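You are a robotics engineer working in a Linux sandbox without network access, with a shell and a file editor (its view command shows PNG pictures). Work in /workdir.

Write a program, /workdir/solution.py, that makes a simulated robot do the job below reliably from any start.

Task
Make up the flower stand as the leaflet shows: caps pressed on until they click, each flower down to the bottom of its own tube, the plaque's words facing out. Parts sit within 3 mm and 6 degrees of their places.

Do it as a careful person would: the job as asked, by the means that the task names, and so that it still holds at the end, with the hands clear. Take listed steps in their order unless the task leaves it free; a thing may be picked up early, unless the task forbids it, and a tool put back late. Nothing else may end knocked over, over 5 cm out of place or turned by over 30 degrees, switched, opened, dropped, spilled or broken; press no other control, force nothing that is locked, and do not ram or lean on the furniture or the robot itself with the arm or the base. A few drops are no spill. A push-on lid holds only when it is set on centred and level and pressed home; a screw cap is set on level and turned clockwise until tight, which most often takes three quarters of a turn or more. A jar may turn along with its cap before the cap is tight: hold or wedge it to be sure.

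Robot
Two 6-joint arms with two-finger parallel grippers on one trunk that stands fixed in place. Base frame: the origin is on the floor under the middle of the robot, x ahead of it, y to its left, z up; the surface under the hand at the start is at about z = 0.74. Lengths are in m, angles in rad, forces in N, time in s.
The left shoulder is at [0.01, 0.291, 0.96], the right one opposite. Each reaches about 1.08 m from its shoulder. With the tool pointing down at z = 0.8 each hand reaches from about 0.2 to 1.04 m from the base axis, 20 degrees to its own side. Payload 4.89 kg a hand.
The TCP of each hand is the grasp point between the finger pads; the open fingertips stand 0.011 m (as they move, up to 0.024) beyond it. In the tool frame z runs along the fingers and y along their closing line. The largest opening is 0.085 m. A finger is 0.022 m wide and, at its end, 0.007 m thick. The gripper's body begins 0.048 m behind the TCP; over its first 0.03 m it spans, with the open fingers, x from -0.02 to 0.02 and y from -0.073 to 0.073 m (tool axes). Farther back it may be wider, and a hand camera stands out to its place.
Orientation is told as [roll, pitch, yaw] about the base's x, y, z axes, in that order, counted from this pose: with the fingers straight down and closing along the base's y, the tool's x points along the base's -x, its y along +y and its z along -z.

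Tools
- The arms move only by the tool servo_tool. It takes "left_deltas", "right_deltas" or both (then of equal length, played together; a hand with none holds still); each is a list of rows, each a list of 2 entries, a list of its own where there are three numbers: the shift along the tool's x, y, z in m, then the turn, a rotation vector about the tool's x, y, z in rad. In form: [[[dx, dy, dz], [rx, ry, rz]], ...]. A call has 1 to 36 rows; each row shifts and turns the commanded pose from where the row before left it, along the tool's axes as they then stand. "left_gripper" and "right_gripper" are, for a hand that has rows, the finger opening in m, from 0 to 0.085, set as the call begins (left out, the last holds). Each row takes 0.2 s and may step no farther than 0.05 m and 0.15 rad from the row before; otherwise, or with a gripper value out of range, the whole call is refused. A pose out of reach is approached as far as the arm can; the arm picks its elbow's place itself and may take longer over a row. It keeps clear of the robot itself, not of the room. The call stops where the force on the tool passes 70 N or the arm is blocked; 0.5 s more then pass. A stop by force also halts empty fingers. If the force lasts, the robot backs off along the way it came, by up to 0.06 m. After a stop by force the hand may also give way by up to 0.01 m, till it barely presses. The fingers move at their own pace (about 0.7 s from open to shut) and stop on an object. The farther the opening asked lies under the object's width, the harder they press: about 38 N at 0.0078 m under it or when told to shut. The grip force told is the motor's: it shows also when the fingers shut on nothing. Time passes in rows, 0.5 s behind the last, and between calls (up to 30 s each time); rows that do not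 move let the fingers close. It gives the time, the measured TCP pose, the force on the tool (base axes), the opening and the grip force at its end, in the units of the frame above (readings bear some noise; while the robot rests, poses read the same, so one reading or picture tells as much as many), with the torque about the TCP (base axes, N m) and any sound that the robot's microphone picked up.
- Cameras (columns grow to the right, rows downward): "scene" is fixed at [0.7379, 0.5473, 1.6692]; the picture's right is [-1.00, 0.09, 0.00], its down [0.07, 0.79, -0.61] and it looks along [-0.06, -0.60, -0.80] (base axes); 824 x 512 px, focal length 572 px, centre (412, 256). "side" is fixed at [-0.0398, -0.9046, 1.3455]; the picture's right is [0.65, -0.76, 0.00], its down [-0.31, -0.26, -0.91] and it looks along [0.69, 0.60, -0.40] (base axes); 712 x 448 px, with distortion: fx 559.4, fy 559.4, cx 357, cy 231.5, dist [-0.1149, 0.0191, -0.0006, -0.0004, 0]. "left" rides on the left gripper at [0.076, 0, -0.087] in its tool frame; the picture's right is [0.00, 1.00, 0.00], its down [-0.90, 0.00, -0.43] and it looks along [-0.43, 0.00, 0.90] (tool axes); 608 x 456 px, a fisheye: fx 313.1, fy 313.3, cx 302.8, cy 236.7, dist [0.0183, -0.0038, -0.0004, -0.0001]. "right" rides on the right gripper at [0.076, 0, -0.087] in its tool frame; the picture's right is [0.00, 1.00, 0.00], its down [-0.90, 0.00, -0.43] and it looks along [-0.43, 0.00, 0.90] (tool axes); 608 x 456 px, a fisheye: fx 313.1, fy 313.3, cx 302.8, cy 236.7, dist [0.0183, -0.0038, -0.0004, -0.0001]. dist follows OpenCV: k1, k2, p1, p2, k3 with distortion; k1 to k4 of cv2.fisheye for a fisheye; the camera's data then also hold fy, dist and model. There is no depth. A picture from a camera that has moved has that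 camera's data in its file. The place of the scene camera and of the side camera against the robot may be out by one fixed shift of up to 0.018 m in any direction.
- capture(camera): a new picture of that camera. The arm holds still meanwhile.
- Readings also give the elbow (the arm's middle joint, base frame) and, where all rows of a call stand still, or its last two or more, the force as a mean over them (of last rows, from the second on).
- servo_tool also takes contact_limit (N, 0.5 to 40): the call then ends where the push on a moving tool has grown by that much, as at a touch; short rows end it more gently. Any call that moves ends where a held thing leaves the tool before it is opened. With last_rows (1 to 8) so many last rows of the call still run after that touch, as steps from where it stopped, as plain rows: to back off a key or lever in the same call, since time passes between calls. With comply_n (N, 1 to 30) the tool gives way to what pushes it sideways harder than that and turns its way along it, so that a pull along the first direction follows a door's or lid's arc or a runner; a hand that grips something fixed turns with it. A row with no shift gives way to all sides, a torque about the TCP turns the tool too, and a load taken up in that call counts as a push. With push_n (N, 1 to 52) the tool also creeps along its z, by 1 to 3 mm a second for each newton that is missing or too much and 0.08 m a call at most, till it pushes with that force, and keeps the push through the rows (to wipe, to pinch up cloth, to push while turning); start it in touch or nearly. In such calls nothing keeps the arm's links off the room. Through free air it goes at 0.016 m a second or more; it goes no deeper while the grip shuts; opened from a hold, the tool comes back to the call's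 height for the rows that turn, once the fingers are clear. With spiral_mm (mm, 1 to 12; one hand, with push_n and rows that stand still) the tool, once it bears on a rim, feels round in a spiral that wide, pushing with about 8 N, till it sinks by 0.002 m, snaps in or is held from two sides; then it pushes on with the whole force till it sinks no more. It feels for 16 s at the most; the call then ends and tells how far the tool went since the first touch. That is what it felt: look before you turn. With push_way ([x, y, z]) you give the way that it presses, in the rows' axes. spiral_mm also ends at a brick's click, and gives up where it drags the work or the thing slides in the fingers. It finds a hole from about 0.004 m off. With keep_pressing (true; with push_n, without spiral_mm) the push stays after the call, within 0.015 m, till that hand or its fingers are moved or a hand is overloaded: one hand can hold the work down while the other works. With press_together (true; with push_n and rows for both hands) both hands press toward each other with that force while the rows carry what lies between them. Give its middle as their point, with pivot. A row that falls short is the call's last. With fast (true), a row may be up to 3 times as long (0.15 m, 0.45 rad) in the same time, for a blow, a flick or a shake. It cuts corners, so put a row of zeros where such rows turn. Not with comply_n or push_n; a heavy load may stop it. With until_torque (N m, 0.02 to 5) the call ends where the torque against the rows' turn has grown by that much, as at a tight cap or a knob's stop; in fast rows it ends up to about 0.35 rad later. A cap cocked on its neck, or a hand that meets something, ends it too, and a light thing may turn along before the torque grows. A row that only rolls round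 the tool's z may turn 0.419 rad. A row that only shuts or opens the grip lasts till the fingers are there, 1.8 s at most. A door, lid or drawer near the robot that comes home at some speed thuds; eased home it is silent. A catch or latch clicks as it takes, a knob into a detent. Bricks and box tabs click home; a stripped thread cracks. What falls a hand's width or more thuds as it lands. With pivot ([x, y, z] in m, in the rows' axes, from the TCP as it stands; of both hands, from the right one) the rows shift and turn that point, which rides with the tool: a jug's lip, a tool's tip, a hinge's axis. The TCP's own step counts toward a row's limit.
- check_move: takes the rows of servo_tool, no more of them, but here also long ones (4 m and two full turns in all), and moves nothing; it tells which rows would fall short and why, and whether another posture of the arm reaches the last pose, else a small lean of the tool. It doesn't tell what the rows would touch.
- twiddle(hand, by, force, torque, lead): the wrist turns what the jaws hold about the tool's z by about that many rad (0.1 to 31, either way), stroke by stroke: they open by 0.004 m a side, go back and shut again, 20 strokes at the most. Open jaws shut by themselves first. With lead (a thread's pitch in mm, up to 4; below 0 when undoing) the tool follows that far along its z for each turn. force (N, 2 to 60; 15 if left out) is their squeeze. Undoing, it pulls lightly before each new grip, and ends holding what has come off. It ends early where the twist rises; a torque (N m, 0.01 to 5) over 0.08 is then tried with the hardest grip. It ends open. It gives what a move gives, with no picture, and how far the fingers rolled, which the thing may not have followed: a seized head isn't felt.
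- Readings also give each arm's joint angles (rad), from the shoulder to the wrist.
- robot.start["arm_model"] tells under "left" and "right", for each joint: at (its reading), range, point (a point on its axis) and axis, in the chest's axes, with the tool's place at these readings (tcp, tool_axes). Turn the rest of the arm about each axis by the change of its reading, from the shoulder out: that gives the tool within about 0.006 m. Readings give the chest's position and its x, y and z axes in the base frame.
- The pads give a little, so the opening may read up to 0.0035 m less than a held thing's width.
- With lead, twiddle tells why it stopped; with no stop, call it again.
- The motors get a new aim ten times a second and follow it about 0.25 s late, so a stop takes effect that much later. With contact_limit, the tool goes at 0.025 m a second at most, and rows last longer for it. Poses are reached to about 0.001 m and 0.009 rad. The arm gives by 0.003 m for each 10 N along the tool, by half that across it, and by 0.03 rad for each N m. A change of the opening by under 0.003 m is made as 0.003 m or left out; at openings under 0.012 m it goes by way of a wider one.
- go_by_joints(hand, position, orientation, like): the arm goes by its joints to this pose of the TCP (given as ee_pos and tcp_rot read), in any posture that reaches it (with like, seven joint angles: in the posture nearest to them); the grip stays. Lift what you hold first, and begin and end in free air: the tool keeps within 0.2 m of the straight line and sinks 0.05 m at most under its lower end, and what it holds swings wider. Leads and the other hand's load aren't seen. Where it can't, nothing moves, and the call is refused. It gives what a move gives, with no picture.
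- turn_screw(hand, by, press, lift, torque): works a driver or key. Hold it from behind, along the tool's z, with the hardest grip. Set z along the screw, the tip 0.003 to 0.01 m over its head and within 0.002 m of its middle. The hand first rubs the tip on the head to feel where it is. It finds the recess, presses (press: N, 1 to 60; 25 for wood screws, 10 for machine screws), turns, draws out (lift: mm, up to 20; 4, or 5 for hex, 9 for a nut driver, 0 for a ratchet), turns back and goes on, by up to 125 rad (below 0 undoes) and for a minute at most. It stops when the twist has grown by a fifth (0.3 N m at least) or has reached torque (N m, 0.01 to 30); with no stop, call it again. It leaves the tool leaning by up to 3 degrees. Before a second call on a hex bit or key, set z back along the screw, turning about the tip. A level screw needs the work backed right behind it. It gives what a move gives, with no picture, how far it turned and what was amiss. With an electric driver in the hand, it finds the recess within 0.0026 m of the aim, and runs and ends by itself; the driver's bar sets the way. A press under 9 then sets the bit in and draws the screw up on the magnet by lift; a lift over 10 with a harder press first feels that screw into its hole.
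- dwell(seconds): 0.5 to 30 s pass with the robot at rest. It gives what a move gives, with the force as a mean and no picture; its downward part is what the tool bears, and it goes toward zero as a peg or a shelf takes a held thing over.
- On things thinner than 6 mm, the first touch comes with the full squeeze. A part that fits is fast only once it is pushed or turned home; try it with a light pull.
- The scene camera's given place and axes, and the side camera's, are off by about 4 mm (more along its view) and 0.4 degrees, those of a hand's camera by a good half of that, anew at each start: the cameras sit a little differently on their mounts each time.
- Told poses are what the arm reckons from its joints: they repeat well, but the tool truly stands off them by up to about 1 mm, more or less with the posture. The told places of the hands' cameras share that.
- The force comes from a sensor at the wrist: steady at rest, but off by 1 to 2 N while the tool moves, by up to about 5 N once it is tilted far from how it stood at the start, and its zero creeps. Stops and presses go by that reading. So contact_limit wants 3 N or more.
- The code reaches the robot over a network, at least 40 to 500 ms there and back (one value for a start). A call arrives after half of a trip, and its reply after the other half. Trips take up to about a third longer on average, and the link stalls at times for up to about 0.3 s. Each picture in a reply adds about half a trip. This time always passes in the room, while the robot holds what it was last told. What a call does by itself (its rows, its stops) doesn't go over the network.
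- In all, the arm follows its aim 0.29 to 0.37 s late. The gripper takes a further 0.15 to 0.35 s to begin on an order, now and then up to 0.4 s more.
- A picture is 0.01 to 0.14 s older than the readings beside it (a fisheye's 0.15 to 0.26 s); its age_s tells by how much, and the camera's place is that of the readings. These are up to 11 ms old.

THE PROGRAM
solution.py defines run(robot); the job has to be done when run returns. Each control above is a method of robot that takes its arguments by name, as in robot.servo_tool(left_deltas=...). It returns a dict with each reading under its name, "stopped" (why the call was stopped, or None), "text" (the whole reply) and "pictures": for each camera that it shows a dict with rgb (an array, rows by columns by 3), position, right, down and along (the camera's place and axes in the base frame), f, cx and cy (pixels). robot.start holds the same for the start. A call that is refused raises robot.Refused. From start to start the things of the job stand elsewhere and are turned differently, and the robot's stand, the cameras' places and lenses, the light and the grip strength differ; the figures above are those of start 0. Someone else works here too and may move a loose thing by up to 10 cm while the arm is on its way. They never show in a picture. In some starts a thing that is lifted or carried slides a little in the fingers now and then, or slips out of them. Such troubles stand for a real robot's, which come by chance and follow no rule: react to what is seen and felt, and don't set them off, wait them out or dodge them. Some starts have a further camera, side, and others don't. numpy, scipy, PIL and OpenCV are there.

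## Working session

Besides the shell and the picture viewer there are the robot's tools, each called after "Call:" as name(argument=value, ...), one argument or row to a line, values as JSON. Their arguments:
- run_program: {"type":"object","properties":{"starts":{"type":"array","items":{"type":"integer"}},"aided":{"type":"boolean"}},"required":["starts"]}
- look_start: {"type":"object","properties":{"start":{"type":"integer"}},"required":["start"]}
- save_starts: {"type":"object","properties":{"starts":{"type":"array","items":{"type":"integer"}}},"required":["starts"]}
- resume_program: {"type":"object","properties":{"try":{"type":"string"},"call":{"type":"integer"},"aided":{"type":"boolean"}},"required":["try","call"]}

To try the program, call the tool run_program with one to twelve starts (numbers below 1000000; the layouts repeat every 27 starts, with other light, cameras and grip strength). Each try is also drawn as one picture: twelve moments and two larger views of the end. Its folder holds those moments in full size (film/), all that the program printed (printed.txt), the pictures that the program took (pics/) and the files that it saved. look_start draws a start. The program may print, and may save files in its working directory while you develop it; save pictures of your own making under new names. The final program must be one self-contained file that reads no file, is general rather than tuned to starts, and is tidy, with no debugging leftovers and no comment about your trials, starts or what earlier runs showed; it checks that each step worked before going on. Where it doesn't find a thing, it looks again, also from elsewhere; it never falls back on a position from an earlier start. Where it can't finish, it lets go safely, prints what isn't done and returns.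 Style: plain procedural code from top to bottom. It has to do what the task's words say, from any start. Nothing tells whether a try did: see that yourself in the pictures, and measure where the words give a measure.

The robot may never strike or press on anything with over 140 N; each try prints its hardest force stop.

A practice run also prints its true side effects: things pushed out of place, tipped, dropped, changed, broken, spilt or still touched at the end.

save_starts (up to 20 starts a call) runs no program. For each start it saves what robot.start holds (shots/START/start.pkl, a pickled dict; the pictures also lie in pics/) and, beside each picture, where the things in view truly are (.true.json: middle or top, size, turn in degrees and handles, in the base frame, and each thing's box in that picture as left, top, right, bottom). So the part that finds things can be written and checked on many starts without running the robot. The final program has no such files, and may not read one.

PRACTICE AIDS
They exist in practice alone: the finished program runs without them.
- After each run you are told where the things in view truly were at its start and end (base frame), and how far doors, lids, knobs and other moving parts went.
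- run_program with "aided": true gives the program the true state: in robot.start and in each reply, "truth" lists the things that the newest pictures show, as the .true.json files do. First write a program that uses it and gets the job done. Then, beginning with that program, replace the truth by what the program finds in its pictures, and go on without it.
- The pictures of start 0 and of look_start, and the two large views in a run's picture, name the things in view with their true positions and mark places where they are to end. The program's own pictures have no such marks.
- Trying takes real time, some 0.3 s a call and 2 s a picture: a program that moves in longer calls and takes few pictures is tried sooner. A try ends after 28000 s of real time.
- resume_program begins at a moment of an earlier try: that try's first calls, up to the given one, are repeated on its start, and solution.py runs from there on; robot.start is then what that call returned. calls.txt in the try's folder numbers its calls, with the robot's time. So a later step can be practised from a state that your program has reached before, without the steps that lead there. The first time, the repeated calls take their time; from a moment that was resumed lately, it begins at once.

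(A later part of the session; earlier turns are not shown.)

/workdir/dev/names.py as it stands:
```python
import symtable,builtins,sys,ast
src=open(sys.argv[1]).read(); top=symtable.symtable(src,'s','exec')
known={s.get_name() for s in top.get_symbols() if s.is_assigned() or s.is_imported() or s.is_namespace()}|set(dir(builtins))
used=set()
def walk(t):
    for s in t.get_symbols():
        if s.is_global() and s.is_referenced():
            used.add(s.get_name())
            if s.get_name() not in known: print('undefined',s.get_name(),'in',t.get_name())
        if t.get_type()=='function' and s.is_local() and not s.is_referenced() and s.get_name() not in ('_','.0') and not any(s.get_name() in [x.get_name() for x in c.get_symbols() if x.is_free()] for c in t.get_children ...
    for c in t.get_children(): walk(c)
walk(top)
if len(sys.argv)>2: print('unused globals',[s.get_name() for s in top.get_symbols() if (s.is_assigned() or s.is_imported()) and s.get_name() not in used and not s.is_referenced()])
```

```bash
cd /workdir; cat src/e_motion.py
```

```text
# ------------------------------------------------------------------ moving

def reading(hand, name):
    return S['reading'][hand + '_' + name]


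def measured(hand):
    T = shift(*reading(hand, 'ee_pos'))
    T[:3, :3] = Rotation.from_euler('xyz', reading(hand, 'tcp_rot')).as_matrix()
    return T @ DOWNWARD


def opening(hand):
    return min(WIDE, max(0.0, reading(hand, 'gripper_width')))


def steps(A, B, step=0.045, turning=0.13):
    D = inv(A) @ B
    move = np.r_[D[:3, 3], rotvec(D)]
    count = max(1, math.ceil(max(norm(move[:3]) / step, norm(move[3:]) / turning) - 1e-6))
    return [A @ small(move * k / count) for k in range(1, count + 1)]


def sweep(hand, A, B):
    """Poses from A to B that turn the wrist the way round that stays within its range."""
    first, last = arm_solution(hand, A)[0][5], arm_solution(hand, B)[0][5]
    distance, lean = norm(B[:3, 3] - A[:3, 3]), rotvec(swing(A[:3, 2], B[:3, 2]))
    count = max(1, math.ceil(max(distance / 0.04, (norm(lean) + abs(last - first) + 2.5 * distance) / 0.14)))
    path = [A]
    for share in np.arange(1, count + 1) / count:
        T = placed(turn(*lean * share) @ A, A[:3, 3] + (B[:3, 3] - A[:3, 3]) * share)
        T = T @ turn(z=wrap(first + (last - first) * share - arm_solution(hand, T)[0][5]))
        path += steps(path[-1], T, 0.048, 0.145)
    return path[1:]


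def row(A, B):
    D = inv(A) @ B
    return [D[:3, 3].tolist(), rotvec(D).tolist()]


def can_follow(hand, path):
    """Whether the robot's own check finds a path within the arm's reach and clear of the robot."""
    poses = [S['aim'][hand]] + path[::-(len(path) // 36 + 1)][::-1]
    try:
        return not path or 'fall short' not in S['robot'].check_move(**{hand + '_deltas': list(map(row, poses, poses[1:]))})['text']
    except S['robot'].Refused:
        return False


def play(paths, grips=None, **options):
    """Moves the hands along their paths. Tells whether a touch that was asked for ended the move."""
    length = max(len(path) for path in paths.values())
    for first in range(0, length, 36):
        call, before = {}, dict(S['aim'])
        for hand, path in paths.items():
            call[hand + '_deltas'] = []
            for k in range(first, min(first + 36, length)):
                goal = path[min(k, len(path) - 1)]
                call[hand + '_deltas'].append(row(S['aim'][hand], goal))
                S['aim'][hand] = goal
            if grips and hand in grips:
                call[hand + '_gripper'] = float(grips[hand])
        try:
            S['reading'] = S['robot'].servo_tool(**call, **options)
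        except S['robot'].Refused as refusal:
            S['aim'] = before
            raise Trouble('a move was refused: %s' % refusal)
        stopped = S['reading']['stopped'] or ''
        S['clicked'] |= any(sound in S['reading']['text'].partition('heard')[2] for sound in ('snap', 'click'))
        if 'as much as was asked' in stopped:
            for hand in paths:
                way = unit(S['aim'][hand][:3, 3] - before[hand][:3, 3])
                S['aim'][hand] = shift(*way * (way @ (measured(hand) - before[hand])[:3, 3])) @ before[hand]
            return True
        if 'spiral_mm' in options and 'left the tool' not in stopped:
            S['aim'].update({hand: measured(hand) if stopped else placed(before[hand], measured(hand)[:3, 3]) for hand in paths})
        elif stopped:
            S['aim'].update({hand: measured(hand) for hand in paths})
            raise Trouble(stopped.split(';')[0])
    return False


def move(hand, path):
    """Follows a path through free air, and makes up for what the hand misses its end by."""
    goal = path[-1]
    for _ in range(3):
        play({hand: path + [goal]})
        distance, twist = apart(goal, measured(hand))
        if distance < 0.003 and twist < 0.014:
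            return
        print('  short', round(distance * 1000, 1), round(twist * 1000), reading(hand, 'force'))
        if norm(reading(hand, 'force')) > 14:
            raise Trouble('the %s hand met something' % hand)
        S['aim'][hand] = measured(hand)
        path = steps(S['aim'][hand], goal, 0.02)
    if distance > 0.02 or twist > 0.1:
        raise Trouble('the %s hand fell short of its aim' % hand)


def straight(hand, T, step=0.045):
    move(hand, steps(S['aim'][hand], T, step))


def feel(hand, way, limit, step=0.004):
    """Moves by the vector way until the push has grown by limit; tells whether it did."""
    return play({hand: steps(S['aim'][hand], shift(*way) @ S['aim'][hand], step)}, contact_limit=limit)


def set_grip(hand, width):
    play({hand: [S['aim'][hand]]}, {hand: width})


def open_wide(hand):
    if not S['held'][hand] and opening(hand) < WIDE - 0.005:
        set_grip(hand, WIDE)


def settle(hand, T, spots, tolerance):
    """Goes to T, and again until the tool's points spots are within tolerance of their places sideways."""
    path, at_rest = steps(S['aim'][hand], T, 0.02), np.array(reading(hand, 'force'))
    for _ in range(8):
        play({hand: path + [T]})
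        if norm(reading(hand, 'force') - at_rest) > 8 or apart(T, measured(hand))[0] > 0.006:
            S['aim'][hand] = measured(hand)
            raise Trouble('the %s hand met something' % hand)
        miss = norm((apply(T, spots) - apply(measured(hand), spots))[..., :2]).max()
        if miss < tolerance:
            return
        D = inv(T) @ measured(hand)
        S['aim'][hand] = T @ small(np.r_[D[:3, 3], rotvec(D)] * (0.25 if miss < 0.0008 else 0.8))
        path = [shift(0.002, 0.002, 0.002) @ T @ turn(0.013, 0.013, 0.013), T]
    if miss > 0.003:
        raise Trouble('the %s hand fell short of its aim' % hand)


# ------------------------------------------------------------------ keeping clear

def gather_obstacles(leave_out=None):
    """Collects points on all that stands on the table."""
    height = np.logical_and.accumulate(~S['empty'] & (S['seen'] > 1), axis=2).sum(2)
    level = np.arange(CELLS[2])
    skin = (level < height[..., None]) & (level >= ndimage.minimum_filter(height, 3)[..., None] - 1)
    points = [np.argwhere(skin) * CELL + CORNER]
    points += [apply(thing['T'], SHAPES[thing['kind']]['skin']) for thing in S['things'] if thing is not leave_out]
    S['obstacles'] = cKDTree(np.vstack(points))


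def solid_gap(T, boxes):
    """The gap between posed boxes and the obstacles, up to 3 cm."""
    low, high = boxes[:, 0].min(0), boxes[:, 1].max(0)
    tree = S['obstacles']
    near = apply(inv(T), tree.data[tree.query_ball_point(apply(T, (low + high) / 2), norm(high - low) / 2 + 0.03)])
    near = near[((near > low - 0.03) & (near < high + 0.03)).all(1)]
    return min(0.03, box_distance(near, boxes).min()) if len(near) else 0.03


def room_to_grip(T):
    """The gap round a hand at T whose fingers open and shut."""
    return min(solid_gap(T, hand_boxes(width)) for width in (0.0, 0.04, WIDE))


def lowest(T, boxes):
    return T[2, 3] + (boxes * T[2, :3]).min(1).sum(1).min()


def robot_solids(hand, T):
    """The hand at a pose, and what it holds."""
    solids = [(T, hand_boxes(opening(hand)))]
    if S['held'][hand]:
        solids.append((T @ S['held'][hand]['in_hand'], SHAPES[S['held'][hand]['kind']]['boxes']))
    return solids


def arm_gap(hand, T):
    """The gap between the arm's links and the table or the things on it."""
    points = arm_points(hand, T)
    return min(S['obstacles'].query(points, distance_upper_bound=0.12)[0].min(), points[:, 2].min() - TABLE) - 0.075


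def rest_pose(hand):
    return tool_pose((0.34, 0.56 * SIDE[hand], 1.1))


def arms_gap(hand, T, there=None):
    """The gap between this arm at T and the other arm, as it stands or as it would with its tool there."""
    other = OTHER[hand]
    there = S['aim'][other] if there is None else there
    mine, theirs = arm_points(hand, T), arm_points(other, there)
    gap = norm(mine[:, None] - theirs).min() - 0.15
    if norm(T[:3, 3] - there[:3, 3]) < 0.55:
        my_solids, their_solids = robot_solids(hand, T), robot_solids(other, there)
        skin = np.vstack([apply(P, box_points(boxes, 0.03)) for P, boxes in their_solids])
        for solids, points, radius in ((my_solids, theirs, 0.07), (their_solids, mine, 0.07), (my_solids, skin, 0.02)):
            gap = min([gap] + [box_distance(apply(inv(P), points), boxes).min() - radius for P, boxes in solids])
    return gap


def room_gap(hand, T):
    """The gap between the arm at T, with its load, and all else but the other arm."""
    return min([arm_gap(hand, T)] + [min(solid_gap(P, boxes), lowest(P, boxes) - TABLE) for P, boxes in robot_solids(hand, T)])


def raised(hand, T, z):
    """The pose at height z or more, drawn back towards the shoulder as far as the arm's reach needs."""
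    T = at_height(T, max(z, T[2, 3]))
    back = unit((np.array([0.06, 0.42 * SIDE[hand], 0.0]) - T[:3, 3]) * (1, 1, 0))
    for _ in range(30):
        if arm_solution(hand, T)[1] > 0.015:
            break
        T = shift(*0.01 * back) @ T
    return T


def ways_out(hand, T):
    """Poses from which the hand may rise: where it is, drawn back along its fingers, or if it is free, moved aside."""
    away = unit((T - S['aim'][OTHER[hand]])[:3, 3] * (1, 1, 0))
    aside = (away + 0.2 * UP, -EX, EY, -EY) if room_gap(hand, T) > 0.001 else ()
    return [T, T @ shift(z=-0.08)] + [shift(*0.1 * way) @ T for way in aside]


def climb_out(hand, T):
    """A path from a cramped pose up to free air, each step of it the best of some that are drawn at random."""
    dice, path = np.random.default_rng(0), [T]
    least, close = min(room_gap(hand, T), 0.004) - 0.001, min(arms_gap(hand, T), 0.0) - 0.006
    while len(path) < 40 and not all(room_gap(hand, P) > 0.014 for P in steps(path[-1], raised(hand, path[-1], 1.08), 0.02)):
        best = (-np.inf, path[-1])
        for _ in range(20):
            P = shift(*0.008 * unit(dice.normal(size=3))) @ path[-1] @ turn(*dice.normal(0, 0.025, 3))
            gap = room_gap(hand, P) if ease(hand, P) > -0.1 else -1
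            merit = 0.5 * P[2, 3] - 0.5 * P[:3, 3] @ T[:3, 2] - 0.3 * P[0, 3] + 2 * min(gap, 0.02)
            if gap >= least and merit > best[0] and arms_gap(hand, P) >= close:
                best = (merit, P)
        path.append(best[1])
    return path


def route(hand, B, lead=()):
    """A clear path to B, or None: along the poses of lead, then up, across and down, no higher than need be."""
    A, margin = lead[-1] if lead else S['aim'][hand], 0.015
    leaving, arriving = (min(room_gap(hand, T), margin) - 0.003 for T in (A, B))
    close = min(arms_gap(hand, A), 0.0) - 0.006
    verdicts = {}

    def leg(P, Q, least):
        key = P.tobytes() + Q.tobytes()
        if key not in verdicts:
            path = sweep(hand, P, Q) if apart(P, Q)[1] > 0.01 else steps(P, Q, 0.03)
            clear = all(ease(hand, T) > -0.1 and room_gap(hand, T) >= least and arms_gap(hand, T) >= close for T in path)
            verdicts[key] = path if clear else None
        return verdicts[key]

    floor = 0.93 if norm((A - B)[:2, 3]) > 0.2 else 0.0
    heights = max(A[2, 3], B[2, 3], floor) + np.array([0.0, 0.03, 0.06, 0.1, 0.15, 0.2, 0.26])
    heights = [max(min(A[2, 3], B[2, 3]), floor), *heights[heights < 1.26]]
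    for detour, start, end, z in itertools.product((0.0, 0.12), ways_out(hand, A), ways_out(hand, B), heights):
        high = [raised(hand, start, z), raised(hand, end, z)]
        if detour:
            high[1:1] = [shift(-detour, detour * SIDE[hand], 0) @ T for T in high]
        corners, path = [A, start, *high, end, B], list(lead)
        for P, Q, least in zip(corners, corners[1:], [leaving] * 2 + [margin - 0.003] * (len(high) - 1) + [arriving] * 2):
            part = leg(P, Q, least) if sum(apart(P, Q)) > 1e-5 else []
            if part is None:
                break
            path += part
        else:
            if can_follow(hand, path):
                return path
    return None


def winding_route(hand, B):
    """A clear path to B, or None, for when one of its ends is cramped."""
    back = climb_out(hand, B)
    path = route(hand, back[-1], climb_out(hand, S['aim'][hand]))
    return None if path is None else path + back[::-1]


def travel(hand, T):
    path = route(hand, T) if arms_gap(hand, T) > 0 else None
    if path is None:
        park(OTHER[hand])
        path = route(hand, T)
    if path is None:
        path = winding_route(hand, T)
    if path is None:
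        raise Trouble('no clear way for the %s hand' % hand)
    move(hand, path or [T])


def park(hand, other_too=True):
    """Takes a hand to its resting place, high on its own side; if need be the other hand goes first."""
    T = rest_pose(hand)
    if apart(S['aim'][hand], T)[0] < 0.01:
        return
    path = route(hand, T)
    if path is None and other_too:
        park(OTHER[hand], False)
        path = route(hand, T)
    if path is None:
        play({hand: climb_out(hand, S['aim'][hand])}, contact_limit=8)
        path = route(hand, T)
    if path is None:
        raise Trouble('no clear way back for the %s hand' % hand)
    move(hand, path)
    open_wide(hand)


# ------------------------------------------------------------------ looking

def look(hand):
    """Takes a picture with a hand's camera."""
    picture = S['robot'].capture(camera=hand)['pictures'][hand]
    tool = frame(picture['position'], picture['along'], picture['down']) @ inv(MOUNT)
    S['offsets'][hand].append(measured(hand)[:3, 3] - tool[:3, 3])
    tool = shift(*np.mean(S['offsets'][hand], 0)) @ tool
    other = OTHER[hand]
    return make_view(hand, picture, tool, [(tool, hand_boxes(opening(hand))[:-1]), (measured(other), hand_boxes(opening(other)))])


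def viewpoint(hand, target, rate, distances, ahead=()):
    """A path to the best tool pose that has the target in the free part of the picture, or None.

    rate(eye) gives an eye point's cost. The poses ahead, which the other hand is to take, are kept clear.
    """
    choices = []
    aside = MOUNT @ turn(x=0.15)
    for distance, rise, bearing in itertools.product(distances, (0.55, 0.75, 0.95, 1.15), np.arange(18) * np.pi / 9):
        sight = -np.array([math.cos(rise) * math.cos(bearing), math.cos(rise) * math.sin(bearing), math.sin(rise)])
        eye = target - distance * sight
        cost = rate(eye)
        for roll in np.arange(8) * np.pi / 4:
            T = frame(eye, sight, UP) @ turn(z=roll) @ inv(aside)
            lean = angle(T[:3, 2], -UP)
            if lean < 1.0:
                choices.append((cost + 0.3 * lean ** 2 + 0.03 * apart(T, S['aim'][hand])[1], T))
    for _, T in sorted(choices, key=lambda choice: choice[0]):
        if ease(hand, T) > 0.3 and all(arms_gap(hand, T, P) > 0.015 for P in (None, *ahead)) and room_gap(hand, T) > 0.018:
            path = route(hand, T)
            if path is not None:
                return path + [T]
    return None
```

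```bash
cd /workdir; cat src/g_plan.py; cat dev/debug.py dev/build.sh dev/off.py
```

```text
# ------------------------------------------------------------------ choosing a hold

def pinch(kind, width):
    """The opening at which the fingers come to rest on a part; a cap gives."""
    return 0.018 if kind == 'cap' else width


def pinches(kind):
    """Where a part may be pinched: the closing direction, the width, the place, how far the fingertips pass it,
    the tool's angles to the part's axis in degrees, and a cost."""
    if kind in FLOWERS:
        stem, neck, _, width = FLOWERS[kind]
        ways = [(EY, 0.005, z * UP, 0.008, range(45, 160, 15), 0.2 + 3 * (stem - z)) for z in (0.02, 0.05, 0.08, 0.11)]
        for lean in range(50, 80, 5):
            slope, half = math.tan(math.radians(90 - lean)), 0.012 / math.sin(math.radians(lean))
            highest = min(neck - half - slope * width / 2 - 0.003, stem - half - 0.003)
            ways += [(EY, 0.005, (highest - back) * UP, 0.008, [lean], 0.0) for back in (0.0, 0.012, 0.026)]
        return ways
    return {'post': [(EX, 0.018, 0.014 * UP, 0.012, range(-90, 91, 15), 0.0), (EY, 0.048, 0.012 * UP, 0.012, range(-90, 91, 15), 0.15)],
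            'plaque': [(EY, 0.003, 0.015 * UP, 0.011, range(-30, 31, 10), 0.0)],
            'rail': [(EY, 0.048, x * EX, 0.0045, range(-30, 31, 10), 8 * x) for x in (0.0, 0.031, 0.062)],
            'tube': [(EY, 0.025, 0.044 * UP, 0.011, range(-60, 61, 15), 0.0), (EY, 0.025, 0.02 * UP, 0.008, range(45, 140, 15), 0.2),
                     (EY, 0.025, -0.02 * UP, 0.008, range(45, 140, 15), 0.2)],
            'cap': [(EY, 0.031, 0 * UP, 0.0055, range(-180, 180, 15), 0.0)]}[kind]


def holds(kind):
    """Ways to hold a part: the tool's pose in the part's frame, the width between the fingers, and a cost."""
    out = []
    for (closing, width, place, depth, leans, cost), side in itertools.product(pinches(kind), (1, -1)):
        palm = hand_boxes(width)[4:]
        for lean in np.radians(leans):
            G = frame(place, -turn(*closing * lean)[:3, 2], side * closing) @ shift(z=depth - fingertip(pinch(kind, width)))
            if box_distance(apply(inv(G), SHAPES[kind]['skin']), palm).min() > 0.0015:
                out.append((G, width, cost))
    return out


def between_pads(thing, T, width):
    """Whether the pads, short of their rims, would close on the thing with the tool at T."""
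    tip = fingertip(pinch(thing['kind'], width))
    space = np.array([[(-0.009, -width / 2 - 0.001, tip - 0.03), (0.009, width / 2 + 0.001, tip - 0.003)]])
    return box_distance(apply(inv(T) @ thing['T'], SHAPES[thing['kind']]['skin']), space).min() < 0


def ranked(hand, poses, steepest):
    """The poses that the arm reaches, each with a cost, the cheapest first."""
    out = []
    for T in poses[-poses[:, 2, 2] > math.cos(steepest)]:
        comfort = ease(hand, T)
        if comfort > 0.05:
            out.append((angle(T[:3, 2], -UP) ** 2 + 0.5 * (1 - comfort) ** 2 + 0.02 * abs(arm_solution(hand, T)[0][5]), T))
    return sorted(out, key=lambda item: item[0])


def clearest(hand, choices, openings, rise, aslant=False):
    """The best of the ranked poses once the room round the open fingers counts: cost, pose, opening and the way out.

    The way out is upward or, where aslant allows it, back along the fingers.
    """
    best = (np.inf, None, None, None)
    for cost, T in choices:
        if cost >= best[0]:
            break
        for width in np.minimum(openings, WIDE) if arm_gap(hand, T) > 0.002 else ():
            boxes = hand_boxes(width)
            gap = min(solid_gap(T, boxes), lowest(T, boxes[-3:]) - TABLE - 0.005)
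            for way in (UP, -T[:3, 2])[:1 + aslant] if gap > 0.0015 else ():
                total = cost + 0.6 * max(0.0, 1 - gap / 0.012) ** 2 + 10 * (min(openings[0], WIDE) - width) + 0.3 * (way is not UP)
                out = [shift(*share * rise * way) @ T for share in (0.25, 0.5, 1.0)]
                if (total < best[0] and ease(hand, out[-1]) > 0 and all(solid_gap(P, boxes) > 0.0015 for P in out)
                        and arms_gap(hand, out[-1], rest_pose(OTHER[hand])) > 0.02):
                    best = (total, T, width, way)
    return best


def free_places(kind):
    """Poses in which a part may be laid down where the table is clear and in easy reach."""
    spots = np.array([(x, y, TABLE + 0.01) for x in np.arange(0.38, 0.8, 0.03) for y in np.arange(-0.5, 0.5, 0.03)])
    room = S['obstacles'].query(spots)[0]
    merit = np.minimum(room, 0.15) - 0.1 * np.abs(spots[:, 0] - 0.55) - 0.05 * np.abs(spots[:, 1])
    middle, poses = SHAPES[kind]['skin'].mean(0) * (kind not in FLOWERS) + 0.1 * UP * (kind in FLOWERS), []
    for _ in range(4):
        spot = spots[np.argmax(merit)]
        merit[norm(spots - spot) < 0.16] = -1
        for (rest, height), yaw in itertools.product(laying_poses(kind), np.arange(8) * np.pi / 4):
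            T = turn(z=yaw) @ rest
            T = placed(T, np.r_[spot[:2] - apply(T, middle)[:2], TABLE + height])
            if solid_gap(T, SHAPES[kind]['boxes']) > 0.015:
                poses.append(T)
    return np.array(poses).reshape(-1, 4, 4)


def laying_poses(kind):
    """The ways in which a part is laid down. A cap that is let go on its rim, well tilted, drops the right way up."""
    if kind in FLOWERS:
        _, neck, length, width = FLOWERS[kind]
        return [(turn(y=np.pi / 2 - width / (neck + length)), 0.003)]
    if kind == 'cap':
        return [(np.eye(4), 0.007), (turn(y=0.7), 0.016)]
    return resting_poses(kind)[{'post': np.s_[:2], 'tube': np.s_[1:]}.get(kind, np.s_[:1])]


def shortfall(kind, G):
    """How far over its seat a part must be let go for the fingers to clear the cap; a flower slides down the rest."""
    return max(0.0, FLOWER_DEPTH + 0.003 - lowest(G, hand_boxes(0.005)[:2])) if kind in FLOWERS else 0.0


def blinding(hand, T):
    """A cost for leaving the other hand no view: this one reaches in from its side, or much as when it found none."""
    return 0.4 * max(0.0, SIDE[hand] * T[1, 2]) ** 2 + sum(other == hand and P[:3, 2] @ T[:3, 2] > 0.8 for other, P in S['blind'])


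def puts_for(hand, kind, G, slot, places):
    """The ranked tool poses that bring a part, held by G, into its slot, or else to one of the places."""
    alike = np.array(SHAPES[kind]['alike'])
    if slot is None:
        return ranked(hand, (places[:, None] @ alike @ G).reshape(-1, 4, 4), 1.25 if kind == 'cap' else 1.0)
    short = shortfall(kind, G)
    puts = ranked(hand, shift(z=short) @ seat(slot) @ alike @ G, 0.6 if kind == 'cap' else 1.4)
    puts = [(cost + 25 * short + blinding(hand, T), T) for cost, T in puts if short < 0.036]
    return sorted(puts, key=lambda item: item[0])


def best_put(hand, kind, puts, width, slot):
    if slot is None:
        puts = [(cost, T) for cost, T in puts if lowest(T, hand_boxes(pinch(kind, width))[:2]) > TABLE - 0.003]
    return clearest(hand, puts, [width + 0.012], 0.03 if slot is None else SLOTS[slot][2] + 0.02)[:2]


def repeats(hand, T):
    """How often a pick like this one has been repeated in the work on the present slot."""
    return max(0, sum(other == hand and norm((P - T)[:3, 3]) < 0.03 and P[:3, 1] @ T[:3, 1] > 0.9 for other, P in S['tried']) - 1)


def plan_move(thing, slot, hands=HANDS):
    """The best hand and hold for taking a thing into a slot, or with no slot to a free place; None if there is none."""
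    kind, alike = thing['kind'], np.array(SHAPES[thing['kind']]['alike'])
    gather_obstacles()
    places = free_places(kind) if slot is None else None
    gather_obstacles(thing)
    options = []
    for G, width, cost in holds(kind):
        tips = hand_boxes(pinch(kind, width))[:2]
        poses = [shift(z=max(0.0, TABLE + 0.0015 - lowest(T, tips))) @ T for T in thing['T'] @ alike @ G if T[2, 2] < -0.25]
        poses = np.array([T for T in poses if between_pads(thing, T, width)]).reshape(-1, 4, 4)
        for hand in hands:
            picks = sorted(((price + 0.3 * repeats(hand, T), T) for price, T in ranked(hand, poses, 1.3)), key=lambda item: item[0])
            puts = puts_for(hand, kind, G, slot, places) if picks else []
            if puts:
                options.append((cost + picks[0][0] + puts[0][0], cost, hand, width, picks, puts))
    best = None
    for bound, cost, hand, width, picks, puts in sorted(options, key=lambda option: option[0]):
        if best and bound >= best['cost']:
            break
        pick_cost, pick, wide, way = clearest(hand, picks, [width + 0.024, width + 0.014, width + 0.007], 0.05, kind in (*FLOWERS, 'cap'))
        cost += pick_cost + (best_put(hand, kind, puts, width, slot)[0] if pick is not None else 0.0)
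        if cost < (best['cost'] if best else np.inf):
            best = dict(cost=cost, hand=hand, pick=pick, width=width, opening=wide, way=way)
    gather_obstacles()
    return best


def plan_by_head(thing):
    """How to get at a flower's head from where the hand has most room; None if there is no way.

    The open fingers go round the head of a flower that lies; the shut fingers go over the head of one that stands on it.
    """
    _, neck, length, width = FLOWERS[thing['kind']]
    middle, stalk = apply(thing['T'], (neck + length) / 2 * UP), apply(thing['T'], np.linspace(0, neck, 30)[:, None] * UP)
    hand, dice = 'left' if middle[1] > 0 else 'right', np.random.default_rng(0)
    lies = abs(thing['T'][2, 2]) < 0.5
    wide, over = (width + 0.008, 0.0) if lies else (0.0, width / 2 + 0.011)
    boxes = hand_boxes(wide) - [0.08 * UP, 0 * UP]  # with the way in and out
    low, high = np.array([-1.9, 0.0, -4.0, 0.0, -0.005]), np.array([1.9, 1.3, 4.0, 0.01, 0.005])

    def pose(heading, lean, roll, depth, aside):
        return tool_pose(middle, heading, lean) @ shift(-over, 0, depth - fingertip(wide)) @ turn(z=roll) @ shift(x=aside)

    def room(T):
        if ease(hand, T) < 0.1:
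            return -1.0
        return min(solid_gap(T, boxes), arm_gap(hand, T), lowest(T, boxes) - TABLE - 0.003,
                   box_distance(apply(inv(T), stalk), boxes).min() - 0.004)

    def merit(choice):
        T = pose(*choice)
        return min(0.008, room(T)) + 0.6 * choice[3] - 0.3 * abs(choice[4]) - 0.006 * lies * abs(T[:3, 1] @ thing['T'][:3, 2])

    gather_obstacles(thing)
    choices = dice.uniform(low, high, (3000, 5))
    for spread in np.geomspace(0.04, 0.005, 8):
        best = np.array(sorted(choices, key=merit, reverse=True)[:15])
        choices = np.vstack([best, np.clip(np.tile(best, (15, 1)) + dice.normal(0, spread, (225, 5)) * (high - low), low, high)])
    pick = pose(*best[0])
    gap = room(pick)
    print('  head', round(gap * 1000, 1), np.degrees(best[0][:3]).round(), (best[0][3:] * 1000).round(1))
    gather_obstacles()
    return dict(cost=0.0, hand=hand, pick=pick, width=width, opening=wide, way=-pick[:3, 2]) if gap > -0.004 else None


def plan_put(hand, slot):
    """The tool pose that brings the held part into a slot, or with no slot to a free place; None if there is none."""
    kind, in_hand, width = (S['held'][hand][key] for key in ('kind', 'in_hand', 'width'))
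    puts = puts_for(hand, kind, inv(in_hand), slot, free_places(kind) if slot is None else None)
    return best_put(hand, kind, puts, width, slot)[1]


# ---- development only
import pickle, traceback, copy, builtins, glob as _glob, time as _time
_LOG = dict(views=[], fits=[], lines=[], snaps={}, calls=0)
_make_view, _fit, _run, _print, _fill, _prepare = make_view, fit, run, builtins.print, fill, prepare
_RESUME = None
def print(*a):
    _LOG['lines'].append(' '.join(str(x) for x in a).replace('np.float64', ''))
def make_view(hand, picture, tool, solids):
    v = _make_view(hand, picture, tool, solids); v['id'] = len(_LOG['views'])
    _LOG['views'].append(dict(hand=hand, cam={k: x for k, x in picture.items() if k != 'rgb'}, tool=tool, solids=solids, tints=copy.deepcopy(S['tints'][hand][:12]), line=len(_LOG['lines'])))
    return v
def fit(kind, guess, views, sigma, rough=(), fine=(3, 2, 1.5), solids=()):
    T, s = _fit(kind, guess, views, sigma, rough, fine, solids)
    _LOG['fits'].append(dict(kind=kind, guess=guess, T=T, support=s, views=[(v['id'], v['tool']) for v in views], sigma=sigma, rough=rough, fine=fine, solids=solids, mount=dict(S['mount']), line=len(_LOG['lines'])))
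    return T, s
def _snap():
    d = {k: v for k, v in S.items() if k not in ('robot', 'obstacles', 'votes', 'empty', 'seen', 'reading', 'views', 'dbg')}
    d = copy.deepcopy(d); d['reading'] = {k: v for k, v in S['reading'].items() if k != 'pictures'}
    d['empty'] = np.packbits(S['empty']); d['seen'] = np.packbits(S['seen'] > 1)
    return d
def fill(slot, *a):
    n = _LOG['calls']; _LOG['snaps'][n] = _snap()
    print('FILL', slot, SLOTS[slot][0], 'call', n, 't', round(S['reading']['time']))
    return _fill(slot, *a)
class _Counted:
    def __init__(s, robot): s.r = robot; s.start = robot.start; s.Refused = robot.Refused
    def __getattr__(s, name):
        def call(**k):
            _LOG['calls'] += 1
            r = getattr(s.r, name)(**k)
            if name == 'servo_tool':
                _LOG.setdefault('moves', []).append(dict(call=_LOG['calls'], line=len(_LOG['lines']), rows={h: len(k.get(h + '_deltas', [])) for h in HANDS}, opts={a: b for a, b in k.items() if 'deltas' not in a}, aim=dict(S['aim']), r={a: b for a, b in r.items() if a != 'pictures'}))
            return r
        return call
def prepare(robot):
    if not _RESUME:
        return _prepare(robot)
    d = pickle.load(open(_glob.glob('/workdir/runs/' + _RESUME[0] + '*/log.pkl')[0], 'rb'))['snaps'][_RESUME[1]]
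    S.update(d); n = np.prod(CELLS); _LOG['calls'] = _RESUME[1]
    S.update(robot=robot, views=[], empty=np.unpackbits(d['empty'])[:n].reshape(CELLS) > 0, seen=np.unpackbits(d['seen'])[:n].reshape(CELLS) * 2, votes={c: np.zeros(CELLS, np.uint8) for c in VOTED})
    gather_obstacles()
def run(robot):
    try:
        _run(_Counted(robot))
    except Exception:
        print('CRASH', traceback.format_exc()[-900:])
    _LOG['state'] = _snap() if 'empty' in S else None
    pickle.dump(_LOG, open('log.pkl', 'wb'))
    open('log.txt', 'w').write('\n'.join('%d %s' % x for x in enumerate(_LOG['lines'])) + '\n')
    _print('placed', sum(t['slot'] is not None for t in S['things']), 'cpu', round(_time.process_time()), 'MB', __import__('resource').getrusage(0).ru_maxrss // 1024, '|', ' | '.join(l[:200] for l in _LOG['lines'] if l.startswith(('TROUBLE', 'CRASH', 'Not ', 'no click')))[:700])
# sh dev/build.sh [final | RUN CALL]
cd /workdir; cat src/*.py > solution.py
[ "$1" = final ] || cat dev/debug.py >> solution.py
[ -n "$2" ] && echo "_RESUME = ('$1', $2)" >> solution.py
python dev/names.py solution.py; python -c "import solution" ; rm -rf __pycache__
import sys,glob,pickle,time,json; sys.path.insert(0,'/workdir'); sys.path.insert(0,'/workdir/dev')
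for _f in sorted(glob.glob('/workdir/src/*.py')): exec(compile(open(_f).read(),_f,'exec'),globals())
from truth import truth
from mont import mont
np.set_printoptions(suppress=True,precision=2,linewidth=200)
def told(c):
    return frame(c['position'],c['along'],c['down'])
def reset():
    S.clear(); S['mount']={h:np.eye(4) for h in HANDS}; S['tints']={h:[] for h in HANDS}
def logviews(run):
    reset(); LOG,tr=pickle.load(open(run+'/log.pkl','rb'))
    f=[x for x in sorted(glob.glob(run+'/pics/*.png')) if '/000' not in x]; V=[]
    off={h:np.mean([l['tcp'][:3,3]-(told(l['cam'])@inv(MOUNT))[:3,3] for l in LOG if l['hand']==h],0) for h in HANDS}
    for l,x in zip(LOG,f):
        l['cam']['rgb']=cv2.imread(x)[:,:,::-1].copy(); T=shift(*off[l['hand']])@told(l['cam'])@inv(MOUNT)
        v=make_view(l['hand'],l['cam'],T,[(T,hand_boxes(0.085)[:-1])]); v['tag']=l['tag']; V.append(v)
    return V
def fileview(x,w=0.085):
    c=json.load(open(x[:-4]+'.json')); c['rgb']=cv2.imread(x)[:,:,::-1].copy(); T=told(c)@inv(MOUNT)
    return make_view('left' if 'left' in x else 'right',c,T,[(T,hand_boxes(w)[:-1])])
PAL={'grey':(170,150,150),'table':(200,200,200),'paper':(255,255,255),'slate':(200,120,60),'warm':(60,180,230),'walnut':(20,50,110),'glass':(200,255,150),'rubber':(0,160,0),'stem':(0,255,0),'rose':(0,100,255),'daisy':(255,0,200),'gerbera':(120,0,255),'carnation':(0,220,180)}
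def labels(v):
    im=np.zeros_like(v['rgb']); im[colour_mask(v,'usable')>0]=(90,90,90)
    for n,c in PAL.items(): im[colour_mask(v,n)>0]=c
    return im
def bgr(v): return np.ascontiguousarray(v['rgb'][:,:,::-1])
def overlay(v,items,zoom=3,size=160,centre=None,solids=()):
    im=cv2.resize((255*(bgr(v)/255.)**0.75).astype(np.uint8),None,fx=zoom,fy=zoom,interpolation=cv2.INTER_CUBIC)
    for kind,T in items:
        r=find_edges(v,SHAPES[kind],T,1.5,False,solids)
        if not len(r): continue
        for p,ok in zip(project(v,r[:,:3]),np.abs(r[:,6])<r[:,7]): cv2.circle(im,tuple(((p+.5)*zoom-.5).round().astype(int).tolist()),1,(0,255,255) if ok else (0,0,255),-1)
    if size is None: return im
    c=project(v,np.array(items[0][1][:3,3] if centre is None else centre,float))*zoom
    return cv2.getRectSubPix(im,(int(size*zoom),int(size*zoom)),tuple(map(float,c)))
class Run:
    def __init__(s,run):
        s.run=glob.glob('/workdir/runs/'+run+'*')[0]; s.log=pickle.load(open(s.run+'/log.pkl','rb')); s.cache={}
        s.files=sorted([x for x in glob.glob(s.run+'/pics/*.png') if not x.split('/')[-1].startswith('000_')],key=lambda x:int(x.split('/')[-1].split('_')[0])); reset(); S['mount']=s.log['state']['mount']
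    def view(s,i,tool=None):
        if i not in s.cache:
            l=s.log['views'][i]; S['tints'][l['hand']]=list(l['tints'])
            s.cache[i]=make_view(l['hand'],dict(l['cam'],rgb=cv2.imread(s.files[i])[:,:,::-1].copy()),l['tool'],l['solids']); s.cache[i]['id']=i
        return s.cache[i] if tool is None else dict(s.cache[i],tool=tool)
    def fits(s,line,kind=None): return [f for f in s.log['fits'] if f['line']==line and kind in(None,f['kind'])]
    def views(s,f): S['mount']=dict(f['mount']); return [s.view(*a) for a in f['views']]
    def show(s,f,zoom=2,size=240,key='T',centre=None):
        return [overlay(v,[(f['kind'],f[key])],zoom,size,centre,f['solids']) for v in s.views(f)]
    def state(s,call=None):
        d=s.log['state'] if call is None else s.log['snaps'][call]; S.update(d); S['tried']=[]; S['blind']=[]; n=np.prod(CELLS); S['empty']=np.unpackbits(d['empty'])[:n].reshape(CELLS)>0; S['seen']=np.unpackbits(d['seen'])[:n].reshape(CELLS)*2; gather_obstacles()
def moves(R,a,b):
    for m in R.log['moves']:
        if a<=m['line']<=b:
            S['reading']=m['r']
            for h in HANDS:
                if m['rows'][h]:
                    M=measured(h); D=inv(m['aim'][h])@M
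                    print(m['call'],'L%d'%m['line'],h[0],m['rows'][h],M[:3,3].round(4)*1e3,'miss',((M-m['aim'][h])[:3,3]*1e3).round(1),(rotvec(D)*1e3).round(),'F',reading(h,'force'),'w%.1f'%(opening(h)*1e3),m['opts'] or '',(m['r']['stopped'] or '')[:150])
```

```bash
cd /workdir; sed -n 1,370p src/h_handle.py
```

```text
# ------------------------------------------------------------------ picking up and putting down

def inspect(hand, thing, pick):
    """Looks at a thing from three places over the pick pose and fits its pose anew."""
    kind, views = thing['kind'], []
    for sideways in ((0.06, 0.04), (-0.06, -0.04), (0.0,)):
        poses = [raised(hand, shift(*way * distance + pick[:3, 1] * y) @ pick, 0.0)
                 for way in (UP, -pick[:3, 2], unit(UP - EX - pick[:3, 2])) for distance in (0.07, 0.1, 0.14) for y in sideways]
        T = next((T for T in poses if ease(hand, T) > 0 and min(room_gap(hand, T), room_to_grip(T)) > 0.012), None)
        if T is not None:
            travel(hand, T)
            open_wide(hand)
            views.append(look(hand))
    if not views:
        raise Trouble('no room to look at the %s' % kind)
    others = solids_of([other for other in S['things'] if other is not thing])
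    rough = () if kind in ('plaque', 'tube') else (10, 5)
    T, support = fit(kind, thing['T'], views, freedom(kind, 0.002, 0.03), rough, (4, 2.5, 1.5), others)
    print('  look', kind, round(support, 2), (np.array(apart(T, thing['T'])) * 1000).round(1))
    if support < 0.4 or apart(T, thing['T'])[0] > 0.02:
        raise Trouble('the %s is not where it was seen' % kind)
    thing['T'] = facing_front(T, S['views'] + views) if kind == 'plaque' else level_frame(kind, T)
    for view in views:
        carve(view, 0.18)


def grip_is_right(hand, kind, width):
    """Whether the fingers have come to rest on a part of this width."""
    over = opening(hand) - pinch(kind, width)
    if kind in FLOWERS:
        return -0.0025 < over < 0.002 and reading(hand, 'gripper_force') > 2
    return -0.004 < over < (0.016 if kind == 'cap' else 0.003) and opening(hand) > 0.001


def still_held(hand):
    held = S['held'][hand]
    return bool(held) and grip_is_right(hand, held['kind'], held['width'])


def squared(kind, in_hand):
    """A part's pose in the tool's frame once the pads have turned and centred it between them."""
    closing = in_hand[1, :3]
    face = unit(closing * (1, 1, 0)) if SHAPES[kind]['barrel'] else np.round(closing)
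    spot = apply(inv(in_hand), (0, 0, 0.015))
    spot = spot * UP if SHAPES[kind]['barrel'] else spot - face * (spot @ face)
    in_hand = shift(*apply(in_hand, spot) * (1, 0, 1)) @ swing(in_hand[:3, :3] @ face, EY) @ placed(in_hand, np.zeros(3)) @ shift(*-spot)
    return frame(in_hand[:3, 3], in_hand[:3, 2], EY) if SHAPES[kind]['barrel'] else in_hand


def close_on(hand, kind, width):
    """Closes the fingers on a part; tells whether they have it."""
    if kind not in FLOWERS:
        set_grip(hand, 0.0)
        return grip_is_right(hand, kind, width)
    if width > 0.02:  # on a flower's head, in steps until the fingers press lightly
        for stage in np.arange(width - 0.003, 0.022, -0.0035):
            set_grip(hand, stage)
            print('  stage', round(stage * 1000, 1), round(opening(hand) * 1000, 1), reading(hand, 'gripper_force'))
            if reading(hand, 'gripper_force') > 1.4:
                return True
        return False
    for stage in STEM_GRIP[opening(hand) < STEM_GRIP[0] + 0.005:]:
        if reading(hand, 'gripper_force') > 3 and opening(hand) > 0.0065:
            return False
        set_grip(hand, stage)
    play({hand: [S['aim'][hand]] * 2})
    return grip_is_right(hand, kind, width)


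def still_there(hand, thing):
    """Whether one more picture shows a thing at its listed place."""
    kind, view = thing['kind'], look(hand)
    others = solids_of([other for other in S['things'] if other is not thing])
    shown = len(find_edges(view, SHAPES[kind], thing['T'], 3, False, others))
    support = fit(kind, thing['T'], [view], freedom(kind, 0.001, 0.01), (), (6, 4, 2.5), others)[1]
    print('  there', shown, round(support, 2))
    return shown < 20 or support > (0.55 if kind == 'rail' else 0.3)


def reach_for(hand, thing, plan):
    """Brings the open fingers round a thing and closes them. Tells whether they have it; if not, they draw back."""
    kind, pick, way = thing['kind'], plan['pick'], plan['way']
    print('  plan', hand, round(plan['cost'], 2), pick[:3, 3].round(3), round(np.degrees(angle(pick[:3, 2], -UP))), round(plan['opening'], 3), way.round(1))
    before = shift(*0.04 * way) @ pick
    if kind in FLOWERS:
        set_grip(hand, 0.0)  # from shut, the fingers go to small openings most exactly
    set_grip(hand, plan['opening'])
    travel(hand, before)
    settle(hand, before, np.zeros(3), 0.0008)
    if feel(hand, ((pick - measured(hand))[:3, 3] @ way) * way, 5, 0.005):
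        play({hand: [shift(*0.001 * way) @ S['aim'][hand]]})
    if (measured(hand) - pick)[:3, 3] @ way < 0.004 and still_there(hand, thing):
        taken = close_on(hand, kind, plan['width'])
        print('  grip', round(opening(hand) * 1000, 1), reading(hand, 'gripper_force'))
        if taken:
            return True
        set_grip(hand, plan['opening'])
    straight(hand, before)
    return False


def lift(hand):
    """Lifts what was just taken: straight up, unless the leaflet or the arm's reach is in the way. Tells whether it came free."""
    path = steps(S['aim'][hand], shift(z=0.05) @ S['aim'][hand], 0.005)
    swept = np.vstack([apply(P, box_points(boxes, 0.01)) for T in path[2:] for P, boxes in robot_solids(hand, T)])
    if ease(hand, path[-1]) < -0.1 or any(box_distance(apply(inv(T), swept), boxes).min() < 0.002 for T, boxes in solids_of(loose('leaflet'))):
        path = climb_out(hand, path[0])
        print('  climb', len(path))
    return not play({hand: path}, contact_limit=10)


def pick_up(thing, plan, slot):
    """Looks at a thing closely, takes it and lifts it. Gives the hand."""
    kind, hand = thing['kind'], plan['hand']
    park(OTHER[hand])
    for _ in range(3):
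        S['tried'].append((hand, plan['pick']))
        inspect(hand, thing, plan['pick'])
        plan = plan_move(thing, slot, [hand]) or plan_move(thing, None, [hand])
        if not plan:
            raise Trouble('no way to take hold of the %s' % kind)
        if reach_for(hand, thing, plan):
            break
    else:
        raise Trouble('the %s is not in the fingers' % kind)
    in_hand = squared(kind, inv(measured(hand)) @ thing['T'])
    S['held'][hand] = dict(kind=kind, in_hand=in_hand, as_taken=in_hand, width=plan['width'])
    drop_from_list(thing)
    gather_obstacles()
    if not lift(hand):
        let_go(hand)
        raise Trouble('the %s does not come free' % kind)
    if not still_held(hand):
        raise Trouble('the %s has left the fingers' % kind)
    return hand


def holder():
    return next((hand for hand in HANDS if S['held'][hand]), None)


def part_pose(hand):
    return measured(hand) @ S['held'][hand]['in_hand']


def let_go(hand):
    """Opens the fingers a little and draws the hand back."""
    width = S['held'][hand]['width']
    S['held'][hand] = None
    set_grip(hand, min(WIDE, width + 0.012))
    straight(hand, S['aim'][hand] @ shift(z=-0.045), 0.012)


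def put_down(hand):
    """Lays the held part down on a free piece of the table."""
    kind = S['held'][hand]['kind']
    put = plan_put(hand, None)
    if put is None:
        raise Trouble('no place to put the %s down' % kind)
    print('  put down', put[:3, 3].round(3), round(np.degrees(angle(put[:3, 2], -UP))))
    travel(hand, shift(z=0.03) @ put)
    feel(hand, -0.03 * UP, 3)
    T = part_pose(hand)
    let_go(hand)
    if kind == 'cap':
        T = shift(*T[:2, 3], TABLE + 0.007)
    account_for(kind, T)
    gather_obstacles()


def distance_from(thing, T, boxes):
    return box_distance(apply(inv(T) @ thing['T'], SHAPES[thing['kind']]['skin']), boxes).min()


def make_room(T, boxes, reach, spare):
    """Sets aside the nearest loose part within reach of the posed boxes, but none of the kind spare. Tells whether it did."""
    things = [thing for kind in PARTS if kind not in ('tube', 'plaque', spare) for thing in loose(kind)]
    for thing in sorted(things, key=lambda thing: distance_from(thing, T, boxes)):
        plan = plan_move(thing, None) if distance_from(thing, T, boxes) < reach else None
        if plan:
            print('  aside', thing['kind'])
            put_down(pick_up(thing, plan, None))
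            return True
    return False


def drag(hand, length):
    """Takes the hand back just over the table, by the length or as far as any way is clear."""
    T, paths = S['aim'][hand], []
    least = min(room_gap(hand, T), 0.008) - 0.001
    for veer in (0.0, -0.25, 0.25, -0.5, 0.5):
        back = apply(turn(z=veer), unit(-T[:3, 2] * (1, 1, 0)))
        path = steps(T, shift(*length * (back + 0.05 * UP)) @ T, 0.005)
        paths.append([T, *itertools.takewhile(lambda P: ease(hand, P) > 0 and room_gap(hand, P) >= least, path)])
    end = max(paths, key=len)[-1]
    for _ in range(3):
        try:
            play({hand: steps(S['aim'][hand], end, 0.005)}, contact_limit=8)
            return
        except Trouble as trouble:  # a head that has only turned between the pads is still held
            print('TROUBLE', trouble, reading(hand, 'gripper_force'))
            if reading(hand, 'gripper_force') < 1:
                return


def draw_out(thing):
    """Drags a flower whose stem is out of reach some way into the open by its head, and looks anew. Tells whether it could try."""
    plan = plan_by_head(thing)
    if plan:
        park(OTHER[plan['hand']])
        inspect(plan['hand'], thing, plan['pick'])
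        plan = plan_by_head(thing)
    if not plan:
        return False
    hand = plan['hand']
    if not plan['opening']:
        set_grip(hand, 0.0)
        travel(hand, shift(*0.05 * plan['way']) @ plan['pick'])
        feel(hand, -0.05 * plan['way'], 5, 0.005)
        feel(hand, -0.01 * UP, 3, 0.003)
    if not plan['opening'] or reach_for(hand, thing, plan):
        drop_from_list(thing)
        gather_obstacles()
        drag(hand, 0.1 if plan['opening'] else 0.06)
        print('  drawn', (measured(hand) - plan['pick'])[:3, 3].round(3), reading(hand, 'gripper_force'))
        set_grip(hand, plan['opening'])
    survey()
    return True


def set_out():
    """Lays down anew, in the open, the parts that would be hard to get at once the stand is in the way."""
    for kind, slot in {entry[0]: slot for slot, entry in enumerate(SLOTS)}.items():
        for thing in loose(kind) if kind in ('rail', 'cap', *FLOWERS) else ():
            listed = S['things']
            S['things'] = listed + [dict(kind=SLOTS[k][0], T=seat(k), slot=k) for k in range(slot)]
            later = plan_move(thing, None)
            S['things'] = listed
            now = None if later and later['cost'] < 0.5 else plan_move(thing, None)
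            if now and (not later or later['cost'] > now['cost'] + 0.4):
                print('  early', kind, round(now['cost'], 2), later and round(later['cost'], 2))
                put_down(pick_up(thing, now, None))


def best_plan(kind, slot):
    """The loose part of a kind that is best taken next, with its plan; one that lies on the stand comes first."""
    plans = [(thing, plan) for thing in loose(kind) if (plan := plan_move(thing, slot))]
    return min(plans, key=lambda item: item[1]['cost'] - 9 * (distance_from(item[0], base_pose(), ENVELOPE) < 0.004), default=None)


def fetch(slot):
    """Takes a part for the slot in a hold that lets it go in. What is in the way, or lies badly, is laid down anew first."""
    kind, relaid = SLOTS[slot][0], False
    for _ in range(7):
        if not loose(kind):
            raise Trouble('no loose %s was found' % kind)
        if make_room(base_pose(), ENVELOPE, 0.004, kind):
            continue
        goal, choice = slot, best_plan(kind, slot)
        if not choice:
            if relaid and make_room(base_pose(), ENVELOPE, 0.07, kind):
                continue
            goal, choice = None, best_plan(kind, None)
        if not choice:
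            if any(make_room(thing['T'], SHAPES[kind]['boxes'], 0.06, kind) for thing in loose(kind)):
                continue
            if kind in FLOWERS and draw_out(loose(kind)[0]):
                continue
            raise Trouble('no way to take hold of the %s' % kind)
        doubtful = kind == 'cap' and choice[0]['T'][2, 3] > TABLE + 0.011
        hand = pick_up(*choice, goal)
        if not doubtful and plan_put(hand, slot) is not None:
            return hand
        put_down(hand)
        relaid = True
    raise Trouble('no hold was found that lets the %s go in' % kind)


# ------------------------------------------------------------------ measuring a part over its place

def mate_of(slot):
    """The fitted part that the part for this slot goes into, unless that is the base."""
    kind, place = SLOTS[slot][:2]
    wanted = {'tube': 'rail', 'cap': 'tube', **dict.fromkeys(FLOWERS, 'cap')}.get(kind)
    return next((in_slot(k) for k, entry in enumerate(SLOTS) if entry[0] == wanted and entry[1][0] in (place[0], 0)), None)


def leading_end(kind):
    """The middle of the end that goes in first, in the frame of the part as it is to stand."""
    return SHAPES[kind]['boxes'][:, 0, 2].min() * UP


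def nearest_alike(kind, goal, T):
    """Of the poses that look like goal, the one nearest to T."""
    if SHAPES[kind]['barrel']:
        return placed(swing(T[:3, 2], goal[:3, 2]) @ T, goal[:3, 3])
    return min((goal @ F for F in SHAPES[kind]['alike']), key=lambda G: apart(G, T)[1])


def standing(leave_out=None):
    return solids_of([thing for thing in S['things'] if thing['kind'] != 'base' and thing is not leave_out])


def views_on_base(part):
    """A picture from each hand, with its pose set right by what it shows of the base; none if the base has gone.

    The stand is taken to be where the hand that holds a part sees it.
    """
    views = [look(hand) for hand in HANDS]
    seen = {view['hand']: fit('base', base_pose(), [view], [0.0015] * 3 + [0.002, 0.002, 0.01], (), (6, 3, 2, 1.5), standing() + part)
            for view in views}
    print('  base', [(round(s, 2), ((T - base_pose())[:3, 3] * 1000).round(1).tolist()) for T, s in seen.values()])
    judge = holder() if holder() and seen[holder()][1] > 0.6 else max(HANDS, key=lambda hand: seen[hand][1])
    best, support = seen[judge]
    if support < 0.5:
        return []
    if judge == holder() or apart(best, base_pose())[0] > 0.003 or apart(best, base_pose())[1] > 0.01:
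        shift_stand(frame(np.r_[best[:2, 3], base_pose()[2, 3]], UP, best[:3, 1]))
    return [dict(view, tool=base_pose() @ inv(T) @ view['tool']) if support > 0.4 else view
            for view, (T, support) in zip(views, seen.values())]


def watch(hand, target, level, solids, ahead=()):
    """Brings a hand's camera to where it sees a place past the solids, looking as nearly along level as it can.

    Tells whether there is such a view.
    """
    level = unit(level * (1, 1, 0))
    spots = target + 0.012 * np.array([UP, 2 * UP, UP + np.cross(level, UP), UP - np.cross(level, UP), 0.3 * UP])

    def rate(eye):
        sight = eye - target
        return (3 * norm(sight) + 1.5 * (1 - abs(unit(sight) @ level)) ** 2
                + hidden(eye, spots + 0.028 * unit(sight), solids).mean())

    path = viewpoint(hand, target, rate, (0.18, 0.22, 0.27, 0.33), ahead)
    if path is None:
        print('  no watcher')
        return False
    move(hand, path)
    if room_to_grip(path[-1]) > 0.012 and arms_gap(hand, path[-1]) > 0.04:
        open_wide(hand)
    return True


def bloom_offset(kind, T, views):
    """How much higher than in the pose T the pictures show a flower's head; None if they do not show it."""
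    head = SHAPES[kind]['boxes'][2]
    points = box_points(head[None], 0.004, False)
    points = apply(T, points[norm((points - head.mean(0)) / (head[1] - head[0])) < 0.52])
    views = [view for view in views if shows(view, 'usable', points).mean() > 0.8]
    heights = np.arange(-0.03, 0.12, 0.002)
    shares = sum(shows(view, kind, points + heights[:, None, None] * UP).mean(1) for view in views)
    if not views or shares.max() < 0.3 * len(views):
        return None
    print('  bloom', len(views), round(shares.max() / len(views), 2), round(1000 * heights[shares > 0.9 * shares.max()].mean(), 1))
    return heights[shares > 0.9 * shares.max()].mean()


def fit_in_hand(hand, views):
    """Fits the held part's pose to the views. The pads leave it free only to slide and to pivot between them."""
    held, tool = S['held'][hand], measured(hand)
    kind, closing = held['kind'], np.abs(held['in_hand'][1, :3]) > 0.7
    sigma = np.r_[np.where(closing, 0.001, 0.003), np.where(closing, 0.05, 0.008)]
    sigma[5] = 1e-6 if SHAPES[kind]['barrel'] else sigma[5]
    rough = () if kind in ('plaque', 'tube') else (14, 7)

    def fitted(in_hand):
```

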